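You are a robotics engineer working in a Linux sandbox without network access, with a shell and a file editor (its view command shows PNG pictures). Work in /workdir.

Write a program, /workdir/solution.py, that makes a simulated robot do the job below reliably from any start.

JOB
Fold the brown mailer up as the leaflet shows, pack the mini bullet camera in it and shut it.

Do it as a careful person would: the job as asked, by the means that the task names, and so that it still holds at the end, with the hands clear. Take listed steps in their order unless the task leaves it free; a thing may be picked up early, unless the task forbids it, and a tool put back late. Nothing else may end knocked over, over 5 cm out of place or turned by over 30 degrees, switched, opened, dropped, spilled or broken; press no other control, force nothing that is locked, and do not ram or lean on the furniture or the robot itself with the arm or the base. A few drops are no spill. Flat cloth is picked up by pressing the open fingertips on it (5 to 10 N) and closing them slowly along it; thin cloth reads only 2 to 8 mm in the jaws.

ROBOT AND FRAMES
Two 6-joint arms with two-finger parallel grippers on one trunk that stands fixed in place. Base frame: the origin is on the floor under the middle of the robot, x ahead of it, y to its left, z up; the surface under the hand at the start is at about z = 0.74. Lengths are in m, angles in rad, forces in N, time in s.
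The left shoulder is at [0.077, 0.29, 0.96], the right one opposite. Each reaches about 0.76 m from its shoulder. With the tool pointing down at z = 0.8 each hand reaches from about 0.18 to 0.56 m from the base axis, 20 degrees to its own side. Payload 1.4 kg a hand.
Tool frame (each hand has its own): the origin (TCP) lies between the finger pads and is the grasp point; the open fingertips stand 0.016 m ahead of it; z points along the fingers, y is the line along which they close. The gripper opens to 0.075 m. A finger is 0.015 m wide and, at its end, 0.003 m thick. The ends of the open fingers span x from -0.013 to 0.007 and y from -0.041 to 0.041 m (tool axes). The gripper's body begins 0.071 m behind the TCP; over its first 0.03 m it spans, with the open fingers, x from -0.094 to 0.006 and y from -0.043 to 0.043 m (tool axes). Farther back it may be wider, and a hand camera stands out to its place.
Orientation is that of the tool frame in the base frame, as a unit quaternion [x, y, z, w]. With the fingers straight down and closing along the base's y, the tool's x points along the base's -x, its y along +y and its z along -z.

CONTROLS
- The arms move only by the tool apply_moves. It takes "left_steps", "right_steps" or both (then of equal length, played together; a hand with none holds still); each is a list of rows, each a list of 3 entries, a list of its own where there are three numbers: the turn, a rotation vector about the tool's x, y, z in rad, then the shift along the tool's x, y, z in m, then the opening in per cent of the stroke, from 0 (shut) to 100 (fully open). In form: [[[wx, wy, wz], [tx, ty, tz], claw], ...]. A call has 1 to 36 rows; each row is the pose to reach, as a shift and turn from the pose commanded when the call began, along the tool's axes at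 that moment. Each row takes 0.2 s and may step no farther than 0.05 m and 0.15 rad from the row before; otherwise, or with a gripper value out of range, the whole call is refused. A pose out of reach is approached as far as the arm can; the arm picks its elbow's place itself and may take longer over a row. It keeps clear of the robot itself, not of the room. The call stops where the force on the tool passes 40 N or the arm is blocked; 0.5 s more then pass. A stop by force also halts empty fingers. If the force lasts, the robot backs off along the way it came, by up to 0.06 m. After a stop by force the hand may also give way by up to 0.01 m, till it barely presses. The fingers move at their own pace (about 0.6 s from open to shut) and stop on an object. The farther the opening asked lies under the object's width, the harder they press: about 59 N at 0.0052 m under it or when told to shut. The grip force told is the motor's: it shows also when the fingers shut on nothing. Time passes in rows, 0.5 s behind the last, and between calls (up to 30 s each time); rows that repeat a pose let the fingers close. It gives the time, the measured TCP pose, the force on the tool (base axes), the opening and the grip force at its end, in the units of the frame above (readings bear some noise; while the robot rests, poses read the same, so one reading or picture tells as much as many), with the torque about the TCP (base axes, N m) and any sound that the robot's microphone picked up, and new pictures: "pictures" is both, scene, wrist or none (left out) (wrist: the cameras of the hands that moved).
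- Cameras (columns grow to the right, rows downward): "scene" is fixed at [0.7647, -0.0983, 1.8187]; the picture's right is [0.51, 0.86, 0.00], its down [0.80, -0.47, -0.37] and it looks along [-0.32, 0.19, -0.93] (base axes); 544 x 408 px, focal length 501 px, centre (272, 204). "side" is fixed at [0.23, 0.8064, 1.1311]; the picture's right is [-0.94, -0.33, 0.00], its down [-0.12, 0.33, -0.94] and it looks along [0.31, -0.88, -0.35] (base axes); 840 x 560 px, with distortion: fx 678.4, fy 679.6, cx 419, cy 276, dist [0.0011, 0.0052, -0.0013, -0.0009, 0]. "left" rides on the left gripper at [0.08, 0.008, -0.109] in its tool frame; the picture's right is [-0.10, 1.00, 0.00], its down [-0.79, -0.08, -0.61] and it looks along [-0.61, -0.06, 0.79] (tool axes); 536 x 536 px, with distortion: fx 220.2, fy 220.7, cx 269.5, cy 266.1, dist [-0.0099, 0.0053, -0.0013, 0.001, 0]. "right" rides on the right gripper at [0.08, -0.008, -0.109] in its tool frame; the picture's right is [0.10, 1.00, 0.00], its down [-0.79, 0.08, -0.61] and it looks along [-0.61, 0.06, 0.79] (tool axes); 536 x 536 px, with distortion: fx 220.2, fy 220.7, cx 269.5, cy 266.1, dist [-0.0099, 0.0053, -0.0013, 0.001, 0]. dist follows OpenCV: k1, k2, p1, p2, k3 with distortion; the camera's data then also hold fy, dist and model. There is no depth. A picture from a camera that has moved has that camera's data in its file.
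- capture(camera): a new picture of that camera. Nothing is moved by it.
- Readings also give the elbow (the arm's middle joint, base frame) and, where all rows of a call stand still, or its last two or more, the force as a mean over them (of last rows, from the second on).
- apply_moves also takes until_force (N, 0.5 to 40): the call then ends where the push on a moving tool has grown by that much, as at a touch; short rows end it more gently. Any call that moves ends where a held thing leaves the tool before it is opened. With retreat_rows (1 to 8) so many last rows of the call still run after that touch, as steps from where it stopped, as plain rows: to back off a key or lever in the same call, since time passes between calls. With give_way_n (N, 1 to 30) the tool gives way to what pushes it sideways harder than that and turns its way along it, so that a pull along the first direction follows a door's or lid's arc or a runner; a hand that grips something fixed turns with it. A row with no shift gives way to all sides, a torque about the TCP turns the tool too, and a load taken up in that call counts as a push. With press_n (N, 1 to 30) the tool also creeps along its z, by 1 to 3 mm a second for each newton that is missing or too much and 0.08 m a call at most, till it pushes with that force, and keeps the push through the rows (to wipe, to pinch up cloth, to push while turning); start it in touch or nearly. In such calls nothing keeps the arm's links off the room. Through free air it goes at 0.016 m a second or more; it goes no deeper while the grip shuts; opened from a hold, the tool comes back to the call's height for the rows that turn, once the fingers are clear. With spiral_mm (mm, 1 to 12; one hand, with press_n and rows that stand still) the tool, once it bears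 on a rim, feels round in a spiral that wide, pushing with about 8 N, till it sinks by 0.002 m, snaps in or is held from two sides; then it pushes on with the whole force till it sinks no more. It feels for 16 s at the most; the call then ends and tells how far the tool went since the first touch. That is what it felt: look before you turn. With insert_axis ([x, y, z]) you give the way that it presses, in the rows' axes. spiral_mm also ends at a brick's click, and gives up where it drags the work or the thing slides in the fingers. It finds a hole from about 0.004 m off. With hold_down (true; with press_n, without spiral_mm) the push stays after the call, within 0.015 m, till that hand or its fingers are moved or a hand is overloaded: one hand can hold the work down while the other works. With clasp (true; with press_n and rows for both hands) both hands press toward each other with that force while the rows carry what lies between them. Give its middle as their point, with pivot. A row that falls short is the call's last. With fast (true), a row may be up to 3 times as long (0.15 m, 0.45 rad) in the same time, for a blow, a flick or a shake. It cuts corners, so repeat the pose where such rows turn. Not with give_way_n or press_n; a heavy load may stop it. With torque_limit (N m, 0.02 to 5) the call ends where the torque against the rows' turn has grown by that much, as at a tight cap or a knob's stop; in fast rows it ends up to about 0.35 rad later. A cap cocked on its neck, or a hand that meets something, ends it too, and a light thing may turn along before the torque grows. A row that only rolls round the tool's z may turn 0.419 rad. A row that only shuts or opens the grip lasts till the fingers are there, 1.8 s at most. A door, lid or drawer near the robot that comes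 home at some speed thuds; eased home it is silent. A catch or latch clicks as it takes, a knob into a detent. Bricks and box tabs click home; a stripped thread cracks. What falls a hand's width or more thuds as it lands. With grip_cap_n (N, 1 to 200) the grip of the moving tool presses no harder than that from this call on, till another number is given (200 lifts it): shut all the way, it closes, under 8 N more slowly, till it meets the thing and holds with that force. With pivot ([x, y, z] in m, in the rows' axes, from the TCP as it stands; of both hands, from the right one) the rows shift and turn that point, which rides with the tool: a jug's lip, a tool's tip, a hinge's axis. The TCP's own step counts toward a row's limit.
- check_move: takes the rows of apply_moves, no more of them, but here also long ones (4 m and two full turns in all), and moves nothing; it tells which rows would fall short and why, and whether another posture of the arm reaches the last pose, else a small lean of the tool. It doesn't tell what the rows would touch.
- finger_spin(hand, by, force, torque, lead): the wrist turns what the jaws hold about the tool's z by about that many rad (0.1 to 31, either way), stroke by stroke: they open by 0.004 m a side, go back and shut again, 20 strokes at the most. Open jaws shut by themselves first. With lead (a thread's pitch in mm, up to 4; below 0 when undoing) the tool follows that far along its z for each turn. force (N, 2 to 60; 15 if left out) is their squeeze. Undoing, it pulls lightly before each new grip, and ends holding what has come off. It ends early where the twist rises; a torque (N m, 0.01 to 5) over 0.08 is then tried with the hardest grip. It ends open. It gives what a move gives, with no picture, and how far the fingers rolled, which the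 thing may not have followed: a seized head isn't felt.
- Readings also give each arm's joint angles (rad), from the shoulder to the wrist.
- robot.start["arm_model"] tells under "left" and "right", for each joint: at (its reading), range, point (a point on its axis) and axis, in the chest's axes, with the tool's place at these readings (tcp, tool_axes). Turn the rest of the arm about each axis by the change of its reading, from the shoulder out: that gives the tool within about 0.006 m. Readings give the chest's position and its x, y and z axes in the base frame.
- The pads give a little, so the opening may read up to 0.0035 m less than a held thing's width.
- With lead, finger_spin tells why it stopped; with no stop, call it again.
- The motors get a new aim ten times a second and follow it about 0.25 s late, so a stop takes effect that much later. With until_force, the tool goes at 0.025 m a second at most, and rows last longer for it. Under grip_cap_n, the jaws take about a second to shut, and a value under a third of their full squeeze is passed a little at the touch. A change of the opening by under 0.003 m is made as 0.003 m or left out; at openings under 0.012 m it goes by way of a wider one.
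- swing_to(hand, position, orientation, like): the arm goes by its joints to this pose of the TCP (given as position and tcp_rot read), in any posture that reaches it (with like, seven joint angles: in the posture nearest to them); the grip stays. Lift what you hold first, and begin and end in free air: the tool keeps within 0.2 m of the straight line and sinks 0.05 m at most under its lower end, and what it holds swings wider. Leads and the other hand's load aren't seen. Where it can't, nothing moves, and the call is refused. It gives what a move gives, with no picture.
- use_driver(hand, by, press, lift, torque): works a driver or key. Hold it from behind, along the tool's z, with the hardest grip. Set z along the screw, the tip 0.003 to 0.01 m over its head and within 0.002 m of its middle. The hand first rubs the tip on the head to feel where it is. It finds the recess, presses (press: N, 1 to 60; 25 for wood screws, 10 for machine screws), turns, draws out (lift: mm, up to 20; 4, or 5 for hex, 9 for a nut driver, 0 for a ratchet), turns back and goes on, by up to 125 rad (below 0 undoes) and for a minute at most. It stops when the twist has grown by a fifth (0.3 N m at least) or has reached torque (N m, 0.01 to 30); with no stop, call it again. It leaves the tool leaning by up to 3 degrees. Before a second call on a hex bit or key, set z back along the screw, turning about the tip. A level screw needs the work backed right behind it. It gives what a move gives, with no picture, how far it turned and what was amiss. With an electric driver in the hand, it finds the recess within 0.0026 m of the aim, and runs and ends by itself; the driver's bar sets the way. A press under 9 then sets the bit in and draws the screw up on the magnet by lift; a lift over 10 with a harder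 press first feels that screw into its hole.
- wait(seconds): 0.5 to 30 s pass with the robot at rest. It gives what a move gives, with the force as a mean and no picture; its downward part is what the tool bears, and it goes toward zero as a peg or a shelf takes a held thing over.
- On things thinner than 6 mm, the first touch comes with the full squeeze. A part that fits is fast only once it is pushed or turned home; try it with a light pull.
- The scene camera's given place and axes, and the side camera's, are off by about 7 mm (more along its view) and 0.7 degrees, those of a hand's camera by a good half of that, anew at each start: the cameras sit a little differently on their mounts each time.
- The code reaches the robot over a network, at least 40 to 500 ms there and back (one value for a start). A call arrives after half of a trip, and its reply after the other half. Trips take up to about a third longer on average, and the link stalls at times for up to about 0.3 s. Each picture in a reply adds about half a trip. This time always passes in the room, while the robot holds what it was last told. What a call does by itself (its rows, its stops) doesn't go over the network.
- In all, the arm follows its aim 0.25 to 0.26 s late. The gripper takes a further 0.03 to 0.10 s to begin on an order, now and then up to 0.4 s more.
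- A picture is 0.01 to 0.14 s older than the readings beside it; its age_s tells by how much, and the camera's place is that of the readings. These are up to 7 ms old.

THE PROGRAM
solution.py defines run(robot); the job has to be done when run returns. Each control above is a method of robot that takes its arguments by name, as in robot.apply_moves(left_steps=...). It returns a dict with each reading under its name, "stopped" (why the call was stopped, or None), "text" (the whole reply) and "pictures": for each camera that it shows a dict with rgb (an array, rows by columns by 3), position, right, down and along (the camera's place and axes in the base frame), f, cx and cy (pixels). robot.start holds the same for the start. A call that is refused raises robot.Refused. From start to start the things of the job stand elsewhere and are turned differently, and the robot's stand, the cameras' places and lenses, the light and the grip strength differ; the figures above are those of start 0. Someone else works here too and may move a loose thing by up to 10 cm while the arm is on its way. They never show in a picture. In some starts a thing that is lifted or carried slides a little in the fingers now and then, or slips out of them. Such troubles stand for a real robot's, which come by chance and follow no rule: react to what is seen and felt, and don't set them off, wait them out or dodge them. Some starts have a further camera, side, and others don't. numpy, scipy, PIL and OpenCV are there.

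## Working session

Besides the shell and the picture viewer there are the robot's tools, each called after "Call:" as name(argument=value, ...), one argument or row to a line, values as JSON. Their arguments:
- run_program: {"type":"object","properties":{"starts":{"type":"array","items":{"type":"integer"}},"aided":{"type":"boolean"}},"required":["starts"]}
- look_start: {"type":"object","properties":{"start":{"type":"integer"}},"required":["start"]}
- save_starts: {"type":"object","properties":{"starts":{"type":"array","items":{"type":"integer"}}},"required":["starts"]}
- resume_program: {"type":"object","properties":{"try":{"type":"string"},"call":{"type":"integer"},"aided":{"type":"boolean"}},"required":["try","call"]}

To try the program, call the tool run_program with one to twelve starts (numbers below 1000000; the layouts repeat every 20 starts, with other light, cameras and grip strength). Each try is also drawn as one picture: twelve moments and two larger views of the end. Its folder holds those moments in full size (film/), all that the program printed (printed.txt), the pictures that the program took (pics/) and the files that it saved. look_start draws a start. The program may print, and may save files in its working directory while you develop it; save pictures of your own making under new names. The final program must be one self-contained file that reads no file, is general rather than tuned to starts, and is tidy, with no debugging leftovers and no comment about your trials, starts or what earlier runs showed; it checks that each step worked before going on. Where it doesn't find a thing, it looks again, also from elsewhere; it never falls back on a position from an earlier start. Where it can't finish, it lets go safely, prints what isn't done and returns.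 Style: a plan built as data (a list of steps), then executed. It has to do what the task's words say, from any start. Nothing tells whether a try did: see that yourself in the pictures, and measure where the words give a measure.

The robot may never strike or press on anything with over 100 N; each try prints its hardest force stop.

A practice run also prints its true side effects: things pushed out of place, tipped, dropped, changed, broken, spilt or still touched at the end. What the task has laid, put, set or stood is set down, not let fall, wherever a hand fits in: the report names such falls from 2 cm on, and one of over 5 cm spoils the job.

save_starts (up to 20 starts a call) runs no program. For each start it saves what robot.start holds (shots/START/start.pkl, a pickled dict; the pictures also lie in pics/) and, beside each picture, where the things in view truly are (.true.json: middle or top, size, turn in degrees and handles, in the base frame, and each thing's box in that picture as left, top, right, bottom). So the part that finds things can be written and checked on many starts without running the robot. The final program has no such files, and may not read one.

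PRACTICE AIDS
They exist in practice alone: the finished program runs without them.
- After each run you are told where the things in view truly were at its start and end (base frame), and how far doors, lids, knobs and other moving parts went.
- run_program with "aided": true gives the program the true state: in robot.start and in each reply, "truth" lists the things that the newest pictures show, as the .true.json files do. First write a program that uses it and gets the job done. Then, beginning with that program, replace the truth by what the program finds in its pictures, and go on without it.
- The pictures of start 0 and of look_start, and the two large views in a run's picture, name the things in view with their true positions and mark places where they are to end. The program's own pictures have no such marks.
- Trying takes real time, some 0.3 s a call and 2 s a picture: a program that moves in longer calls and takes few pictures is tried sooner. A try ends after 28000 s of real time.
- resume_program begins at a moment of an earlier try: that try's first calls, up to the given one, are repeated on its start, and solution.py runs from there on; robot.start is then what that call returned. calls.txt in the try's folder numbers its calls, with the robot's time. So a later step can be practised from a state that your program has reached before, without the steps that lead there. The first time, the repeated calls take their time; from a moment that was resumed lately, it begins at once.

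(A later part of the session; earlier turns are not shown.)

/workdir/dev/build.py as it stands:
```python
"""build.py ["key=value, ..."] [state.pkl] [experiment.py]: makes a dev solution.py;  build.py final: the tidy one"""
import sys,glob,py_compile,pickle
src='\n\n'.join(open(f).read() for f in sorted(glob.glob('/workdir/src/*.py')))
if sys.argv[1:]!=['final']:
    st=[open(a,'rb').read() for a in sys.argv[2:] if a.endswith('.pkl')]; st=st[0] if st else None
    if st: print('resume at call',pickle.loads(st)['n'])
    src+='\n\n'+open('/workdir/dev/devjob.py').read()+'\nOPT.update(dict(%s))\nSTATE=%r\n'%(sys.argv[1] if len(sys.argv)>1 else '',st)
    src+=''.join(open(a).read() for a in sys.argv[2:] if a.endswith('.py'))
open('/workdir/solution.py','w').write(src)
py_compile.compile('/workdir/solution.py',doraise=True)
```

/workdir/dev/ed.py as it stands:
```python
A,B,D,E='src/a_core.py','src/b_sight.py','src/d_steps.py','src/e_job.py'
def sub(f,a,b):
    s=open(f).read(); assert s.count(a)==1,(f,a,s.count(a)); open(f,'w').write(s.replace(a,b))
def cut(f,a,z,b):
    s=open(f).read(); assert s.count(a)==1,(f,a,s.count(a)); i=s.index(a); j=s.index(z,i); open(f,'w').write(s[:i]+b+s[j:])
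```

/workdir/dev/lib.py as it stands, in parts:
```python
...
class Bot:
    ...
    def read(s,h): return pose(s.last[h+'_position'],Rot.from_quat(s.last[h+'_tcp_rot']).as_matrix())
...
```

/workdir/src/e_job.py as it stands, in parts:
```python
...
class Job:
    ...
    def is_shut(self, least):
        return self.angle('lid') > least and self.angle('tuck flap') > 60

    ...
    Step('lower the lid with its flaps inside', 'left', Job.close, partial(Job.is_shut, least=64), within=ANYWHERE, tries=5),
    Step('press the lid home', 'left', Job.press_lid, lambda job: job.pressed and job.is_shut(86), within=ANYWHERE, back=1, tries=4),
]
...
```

View /workdir/dev/m.png

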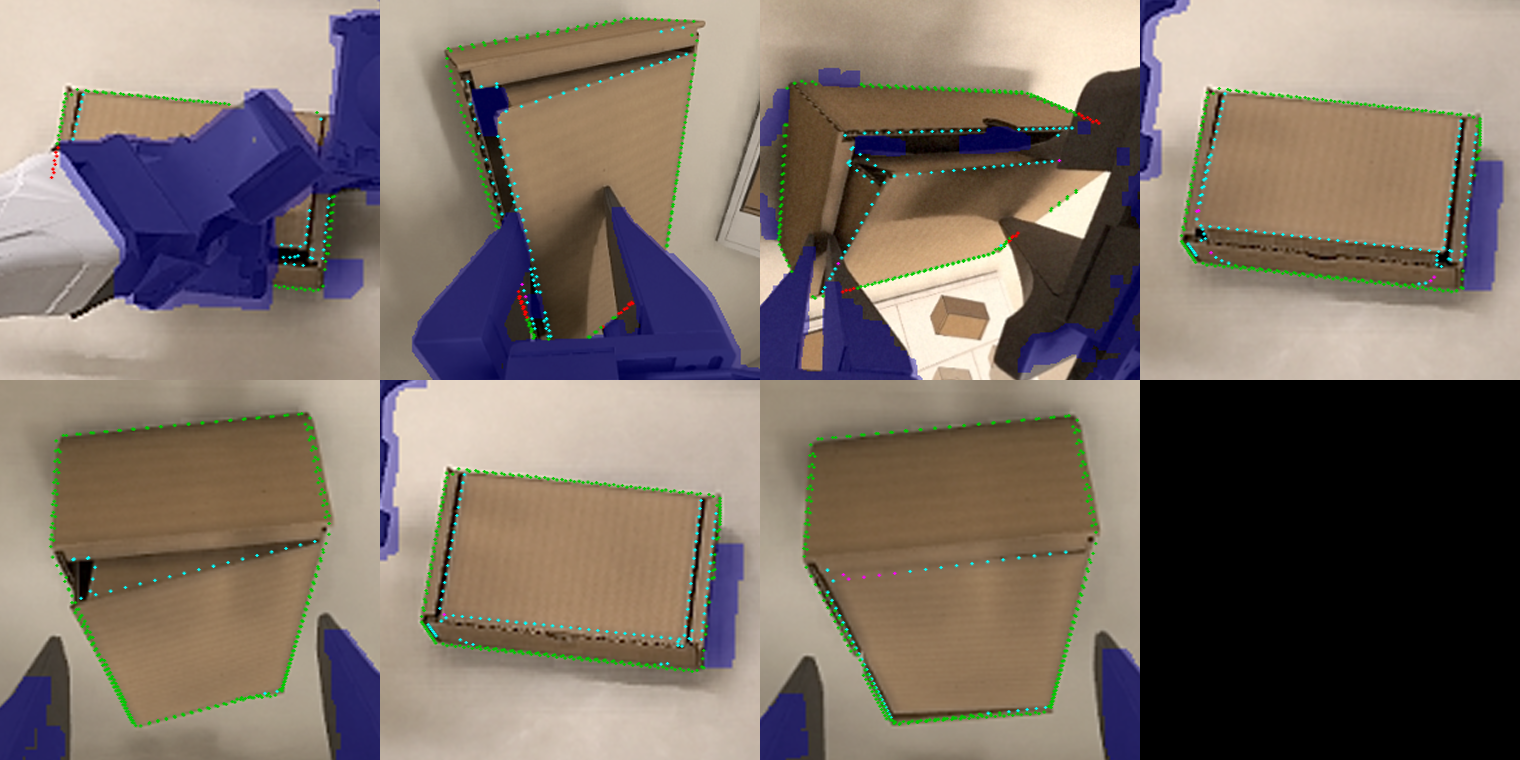

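```bash
cd /workdir && python3 - <<'E'
exec(open('dev/ed.py').read())
sub(E,"job.is_shut(86)","job.is_shut(83.5)")
E
sed -n 75,288p src/d_steps.py; sed -n 343,370p src/d_steps.py
```

```text
    return {'above': [at().moved(z=70).drawn_back(20)], 'land': [at(press)], 'leave': [at(), at().moved(z=70).drawn_back(30)]}


def middle_ways(mailer, side):
    return floor_ways(mailer, side, 14, 8, 34, press=28)


def raise_ways(mailer, station, final, angle, tilt, flip):
    """Raises the back wall by its left ear: the mailer slides to its station, then the ear straightens as the wall comes over."""
    name = 'left back ear'
    grip = Grip('left', name, 27, -4, tilt, flip)

    def at(wall, part=1.0):
        state = mailer.toward(station, part).folded({'back wall': wall, name: np.interp(wall, (36, 92), (angle, 0))})
        return grip.on(state, press=wall / 15, moment=-state.crease('back wall')[:3, 1] * 1.5 * mailer.spring('back wall', wall))

    sliding = [at(np.interp(part, (0, 1), (mailer.angles['back wall'], 36)), part) for part in np.linspace(0, 1, 7)]
    upright = mailer.toward(station, 1).folded({'back wall': 77, name: 16})
    easing = [grip.on(upright.folded({'back wall': wall, name: (118 - wall) / 3}), press=wall / 30) for wall in (118, 104, 90, 78)]
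    easing += [grip.on(upright.toward(final, part)) for part in (0.5, 1)]
    reach, opened = Aim(sliding[0].tool, 64), Aim(easing[-1].tool, 30)
    return {'above': [reach.moved(z=50)], 'reach': [reach], 'shut': sliding[:1], 'slide': sliding[1:],
            'rise': [at(wall) for wall in steps_between(42, 104, 6)], 'over': [at(wall) for wall in steps_between(110, 130, 7)],
            'ease': easing, 'open': [opened], 'leave': [opened.drawn_back(45), opened.drawn_back(45).moved(-90, 50, 15)]}


def front_wall_ways(mailer, most, along=42, tilt=37):
    """One finger scoops the lifted front wall up and over, and presses it down so far that it stays upright."""
    name = 'front wall'

    def at(angle, push=1.0):
        lean, width, out = (np.interp(angle, (30, 70, 130), keys) for keys in ((-29, -12, -5), (46, 36, 26), (50, 46, 47)))
        force = push * max(mailer.spring(name, angle), 0) / 34
        return bearing(mailer.folded({name: angle}), name, out, -along, stance(lean, -tilt, -90), force, width, -1)

    outward, rest = mailer.crease(name)[:3, 0], mailer.angles[name]
    first, last = at(rest, 0).moved(*18 * outward), at(88, 0).moved(*10 * outward)
    return {'above': [first.moved(z=40)], 'reach': [first], 'lift': [at(angle) for angle in steps_between(rest, max(rest, 60), 4)],
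            'sweep': [at(angle) for angle in steps_between(max(rest, 60), 112, 6)],
            'flatten': [at(angle) for angle in steps_between(124, most, 8)],
            'leave': [at(angle, 0) for angle in (130, 115, 100)] + [last, last.moved(z=45)]}


def nudge_ways(mailer, side, angle):
    """Pushes the front wall to an angle near its own, from the inside or from the outside."""
    s = SIDES[side]
    inward = 1 if angle > mailer.angles['front wall'] else -1

    def at(wall, clear=0.0):
        face = mailer.folded({'front wall': wall}).face('front wall')
        u, _, z = place(inverse(mailer.frame) @ face, (52, 0, 0))
        return aim(mailer.frame, (u - inward * (6 + clear), s * 45, z - 10), stance(-8, -s * 22, -90 * s))

    first = at(mailer.angles['front wall'], 14)
    return {'above': [first.moved(z=45)], 'reach': [first], 'sweep': [at(angle).pushing(mailer.frame[:3, 0] * 3 * inward)],
            'leave': [first, first.moved(z=45)]}


EAR = {  # at three angles of the ear: the hand's lean, tilt and roll, how far the wall gives, and the height of the push
    'back': [(-12, -28, -28), (42, 36, 5), (0, 0, 0), (74, 74, 56), (26, 23, 22)],
    'front': [(-12, -5, 0), (30, 34, 30), (90, 90, 90), (87, 87, 72), (18, 18, 22)]}


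def ear_ways(mailer, side, wall, most):
    """Sweeps an ear round to the inner face of its wall, pushing low so that the wall gives little."""
    name, s, back = f'{side} {wall} ear', SIDES[side], 1 if wall == 'back' else -1
    rest = mailer.angles[name]

    def at(angle, push=True):
        lean, tilt, roll, upright, height = (np.interp(angle, (0, 60, 150), keys) for keys in EAR[wall])
        upright, height = (np.interp(angle - rest, (0, 20), pair) for pair in ((mailer.angles[f'{wall} wall'], upright), (height + 5 + 5 * back, height)))
        state = mailer.folded({name: angle, f'{wall} wall': upright})
        return bearing(state, name, 36, s * back * (29.5 - height), stance(lean, -s * tilt, -s * roll), push * max(mailer.spring(name, angle), 0) / 28)

    first, last = at(rest), at(75, False)
    behind = first.moved(*-15 * mailer.face(name)[:3, 2])
    clear = last.moved(*mailer.frame[:3, 1] * s * 12)
    return {'above': [behind.drawn_back(70)], 'reach': [behind, first],
            'sweep': [at(angle) for angle in steps_between(rest, most, 10)[1:]],
            'leave': [at(angle, False) for angle in (135, 115, 95)] + [clear, clear.drawn_back(60)]}


def tipped(mailer, side, angle):
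    """The mailer, tipped about the edge of its floor on that side."""
    s = SIDES[side]
    return Mailer(mailer.frame @ shift(y=s * 93) @ turn(x=-s * angle) @ shift(y=-s * 93), mailer.angles)


def upright_ways(mailer, side, press=20.0):
    """Takes a folded back ear and presses it down, which holds the mailer and keeps its back wall nearly upright."""
    name, s = f'{side} back ear', SIDES[side]
    grip = Grip(side, name, 28, -s * 2, s * 48, -s)
    reach = grip.on(mailer, 36)
    walls = steps_between(mailer.angles['back wall'], 91, 8)
    states = [mailer.folded({'back wall': wall, name: ear}) for wall, ear in zip(walls, np.linspace(mailer.angles[name], 86, len(walls)))]
    rising = [grip.on(state, press=push) for state, push in zip(states, np.linspace(3, press, len(walls)))]
    eased = states[-1].folded({'back wall': 86.5})
    lever = place(mailer.frame, (50, s * 45, 0)) - place(grip.on(eased).tool, TIP)
    spread = grip.on(eased, press=14, moment=np.cross(lever, (0, 0, -14)))
    opened = grip.on(eased, 30)
    return {'above': [reach.drawn_back(45)], 'reach': [reach], 'shut': rising[:1], 'rise': rising[1:] + [spread],
            'tip': [grip.on(tipped(eased, side, 9), press=6)], 'level': [spread], 'open': [opened.opened(0), opened], 'leave': [opened.drawn_back(60)]}


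def steady_ways(mailer, side, press=10.0, u=-18.0, lean=-43.0, z=26.0):
    """Takes the mailer by a finished side."""
    s = SIDES[side]

    def at(state, width=0.0, push=0.0):
        return aim(state.frame, (u, s * 90, z), stance(lean, 0, 0), width, force=(0, 0, -push))

    reach = at(mailer, 40)
    above = reach.drawn_back(30).moved(z=35)
    return {'above': [above], 'reach': [reach], 'shut': [at(mailer)], 'rise': [at(mailer, push=press)],
            'tip': [at(tipped(mailer, side, 9), push=press / 2)], 'level': [at(mailer, push=press)],
            'open': [at(mailer), reach], 'leave': [above]}


def roll_ways(mailer, side, u=-8.0):
    """Lifts a side by its inner wall and rolls it over the ears; the jaws open round it on the way and squeeze it.

    With the jaws just snug, the hand then wipes down along the side, which drops the tabs into their slots.
    A side that is curled already is pushed up by its outer wall.
    """
    s = SIDES[side]
    names = [f'{side} {part}' for part in SIDE_CREASES]
    rest = np.array([mailer.angles[name] for name in names])

    def at(angles, out, lean, tilt, width, push, finger=-1):
        state = mailer.folded(dict(zip(names, np.maximum(angles, rest))))
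        return bearing(state, names[1 - finger], out, -s * u, stance(-lean, -s * tilt, 0), push, width, s * finger)

    path = [at(key[:3], *key[3:]) for key in ROLL if key[0] > min(rest[0], 85) - 12]
    if rest[1:].sum() > 45:
        path = [at((wall, 0, 0), 46, 32, 42, 36, 2, 1) for wall in steps_between(rest[0], 92, 10)]
        path += [at((92, 0, 0), 46, 32, tilt, width, 2, 1) for tilt, width in ((30, 48), (18, 56))]
        path += [at(key[:3], *key[3:]) for key in ROLL[11:]]
    before = path[0].moved(*s * 40 * mailer.frame[:3, 1])
    low = Aim(path[-1].tool, 7).moved(z=2)
    return {'above': [before.moved(z=40)], 'reach': [before, path[0]], 'sweep': path[1:-1],
            'squeeze': [low.opened(width) for width in (18, 13, 7) for _ in range(3)],
            'work in': [low.moved(z=z).opened(width) for snug in (11.6, 10.8, 10)
                        for z, width in [(2, 15)] * 3 + [(2, snug)] * 3 + [(-0.5, snug)] + [(-3, snug)] * 4],
            'open': [low.opened(34)], 'leave': [low.opened(34).drawn_back(70)]}


ROLL = [  # the three creases; where the finger bears; lean, tilt, opening; push
    (12, 6, 6, 35, 5, 42, 0, 0), (24, 7, 7, 34, 8, 42, 0, 1), (36, 7, 6, 32, 11, 42, 0, 1), (48, 6, 5, 30, 14, 40, 0, 1),
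    (60, 6, 5, 28, 18, 37, 0, 1), (72, 6, 4, 25, 22, 33, 0, 1), (84, 6, 4, 22, 26, 28, 0, 2), (92, 12, 7, 20, 30, 22, 10, 3),
    (92, 30, 10, 20, 32, 16, 30, 3), (92, 48, 10, 20, 32, 13, 44, 3), (92, 64, 10, 20, 32, 12, 50, 4), (91, 82, 12, 21, 32, 11, 54, 4),
    (91, 96, 14, 23, 32, 10, 54, 5), (90, 94, 30, 34, 32, 8, 50, 2), (90, 92, 42, 45, 32, 6, 44, 2), (90, 92, 58, 49, 32, 3, 34, 2),
    (90, 90, 70, 51, 32, 1, 26, 2), (90, 90, 84, 50, 32, 0, 14, 0)]


def seat_ways(mailer, side, press, u=0.0):
    """Presses on a rolled side's inner edge, which drives its tabs into the floor's slots."""
    goal = aim(mailer.frame, (u, SIDES[side] * 85, 63), stance(-22, -5 * SIDES[side], -90 * SIDES[side]), force=(0, 0, -press))
    return {'above': [goal.moved(z=30)], 'land': [goal], 'leave': [goal.moved(), goal.moved(z=30).drawn_back(20)]}


def item_ways(frame, tilt, flip, lean, opening=70.0, lift=25.0):
    """Takes or leaves the camera, which lies along the frame's y; the hand tilts along it."""
    def at(width, up=0.0):
        attitude = stance(lean, tilt, 90 * flip)
        return aim(frame, place(attitude, (0, 0, -12)) + (0, 0, ITEM[2] / 2 + up), attitude, width)

    return {'above': [at(opening, 150)], 'reach': [at(opening)], 'shut': [at(0)], 'lifted': [at(0, lift)]}


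def twist_ways(mailer, grip, least, most, lid):
    """Takes a flap of the lid by its edge and twists it forward, while the lid is drawn back to an angle."""
    name = grip.panel

    def at(angle, lean, width=0.0, bend=True):
        state = mailer.folded({name: angle, 'lid': lean})
        return grip.on(state, width, moment=-state.crease(name)[:3, 1] * mailer.spring(name, angle) * bend)

    angles = steps_between(max(mailer.angles[name], least), most, 8)
    lids = np.linspace(mailer.angles['lid'], lid, len(angles))
    reach, last = at(angles[0], lids[0], 44 + least, False), at(set_by(most), lid / 4, 40, False)
    return {'above': [reach.drawn_back(50)], 'reach': [reach], 'shut': [at(angles[0], lids[0])],
            'bend': [at(*pair) for pair in zip(angles, lids)], 'ease': [last.opened(0)], 'open': [last], 'leave': [last.drawn_back(45)]}


def wing_ways(mailer, side, height=47.0):
    """Sweeps a half-bent wing round with one finger while the other opens behind the lid, and squeezes it flat."""
    name, s = f'{side} lid wing', SIDES[side]
    rest, lid = mailer.angles[name], mailer.angles['back wall'] + mailer.angles['lid'] - 90

    def at(angle, width=None, push=True):
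        width = width or np.interp(angle, (40, 80, 110, 130, 150, 166), (20, 60, 60, 46, 28, 11))
        attitude = stance(-lid, -s * 67, -90 * s, s * np.interp(angle, (50, 115), (20, 0)))
        return bearing(mailer.folded({name: angle}), name, 33, s * (50 - height), attitude, push * max(mailer.spring(name, angle), 0) / 33, width, -s)

    first, last = at(rest), at(105, 56, False)
    behind = first.moved(*-16 * mailer.face(name)[:3, 2])
    outward = s * 50 * mailer.frame[:3, 1]
    return {'above': [behind.moved(*outward)], 'reach': [behind, first], 'sweep': [at(angle) for angle in steps_between(rest, 135, 10)[1:]],
            'squeeze': [at(angle, push=False) for angle in (150, 166)], 'leave': [at(135, 44, False), last, last.moved(*outward)]}


def rim_ways(mailer, side, press=20.0, u=6.0, tilt=24.0, lean=-9.0):
    """Holds the mailer down by the top of a side wall, beside the lid's wing."""
    s = SIDES[side]
    goal = aim(mailer.frame, (u, s * 91, 62), stance(lean, -s * tilt, 0), 7, force=(0, -s * press / 8, -press))
    beside = goal.moved(*s * 25 * mailer.frame[:3, 1] + (0, 0, 22))
    return {'above': [beside], 'land': [goal], 'leave': [goal.moved(), beside]}


CLOSE = {  # the lid's and the tuck flap's angles; how far below the ridge the two fingers bear
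    'bend': [(6, 62, 42, 16), (12, 76, 42, 18), (16, 90, 42, 22), (19, 104, 41, 28), (21, 118, 40, 34), (22, 128, 39, 38), (22, 137, 38, 38)],
    'lower': [(30, 136, 37, 37), (38, 135, 36, 36), (47, 134, 35, 36), (55, 133, 34, 38), (63, 130, 32, 41), (71, 122, 29, 43)]}


def carry_ways(mailer, station, grip):
    """Slides the mailer to a station."""
    states = carry_states(mailer, station)
    reach, opened = grip.on(mailer, 36), grip.on(states[-1], 30)
    return {'above': [reach.drawn_back(60)], 'reach': [reach], 'shut': [grip.on(mailer)],
            'carry': [grip.on(state, press=2) for state in states], 'open': [opened], 'leave': [opened.drawn_back(60)]}


def drag_ways(mailer, station, angle, tilt, high):
    """Takes the lifted left back ear and draws the blank to a station by it, which bends the ear upright."""
    name = 'left back ear'
    grip = Grip('left', name, (4 + 20 * cos(angle)) / sin(angle), 6, tilt, -1)
    taken = mailer.folded({name: max(angle, mailer.angles[name])})
    reach, outward = grip.on(taken, 40), taken.crease(name)[:3, 0] * 35
    states = carry_states(taken, station, max(mailer.corners()[:, 0].max(), FREE_AHEAD))
    bends = np.linspace(taken.angles[name], 98, len(states))
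    eased = grip.on(states[-1].folded({name: 62}))
    return {'above': [reach.moved(*outward + (0, 0, high))], 'reach': [reach.moved(*outward), reach], 'shut': [grip.on(taken, press=1)],
            'carry': [grip.on(state.folded({name: bend}), press=1) for state, bend in zip(states, bends)],
            'ease': [eased], 'open': [eased.opened(18)], 'leave': [eased.opened(18).drawn_back(70)]}
```

```bash
cd /workdir && python3 dev/build.py final && wc solution.py && awk '{ if (length($0)>m) m=length($0) } END {print m}' solution.py && python3 -m pyflakes solution.py 2>&1 | head; python3 - <<'E'
import re,ast
s=open('/workdir/solution.py').read(); t=ast.parse(s)
names=[n.name for n in ast.walk(t) if isinstance(n,(ast.FunctionDef,ast.ClassDef))]+[x.id for n in t.body if isinstance(n,ast.Assign) for tg in n.targets for x in ast.walk(tg) if isinstance(x,ast.Name)]
print([n for n in set(names) if len(re.findall(r'\b'+n+r'\b',s))<2])
E
```

```text
 1781 10613 89758 solution.py
155
python3.13: No module named pyflakes
['__getitem__', '__post_init__', 'run']
```

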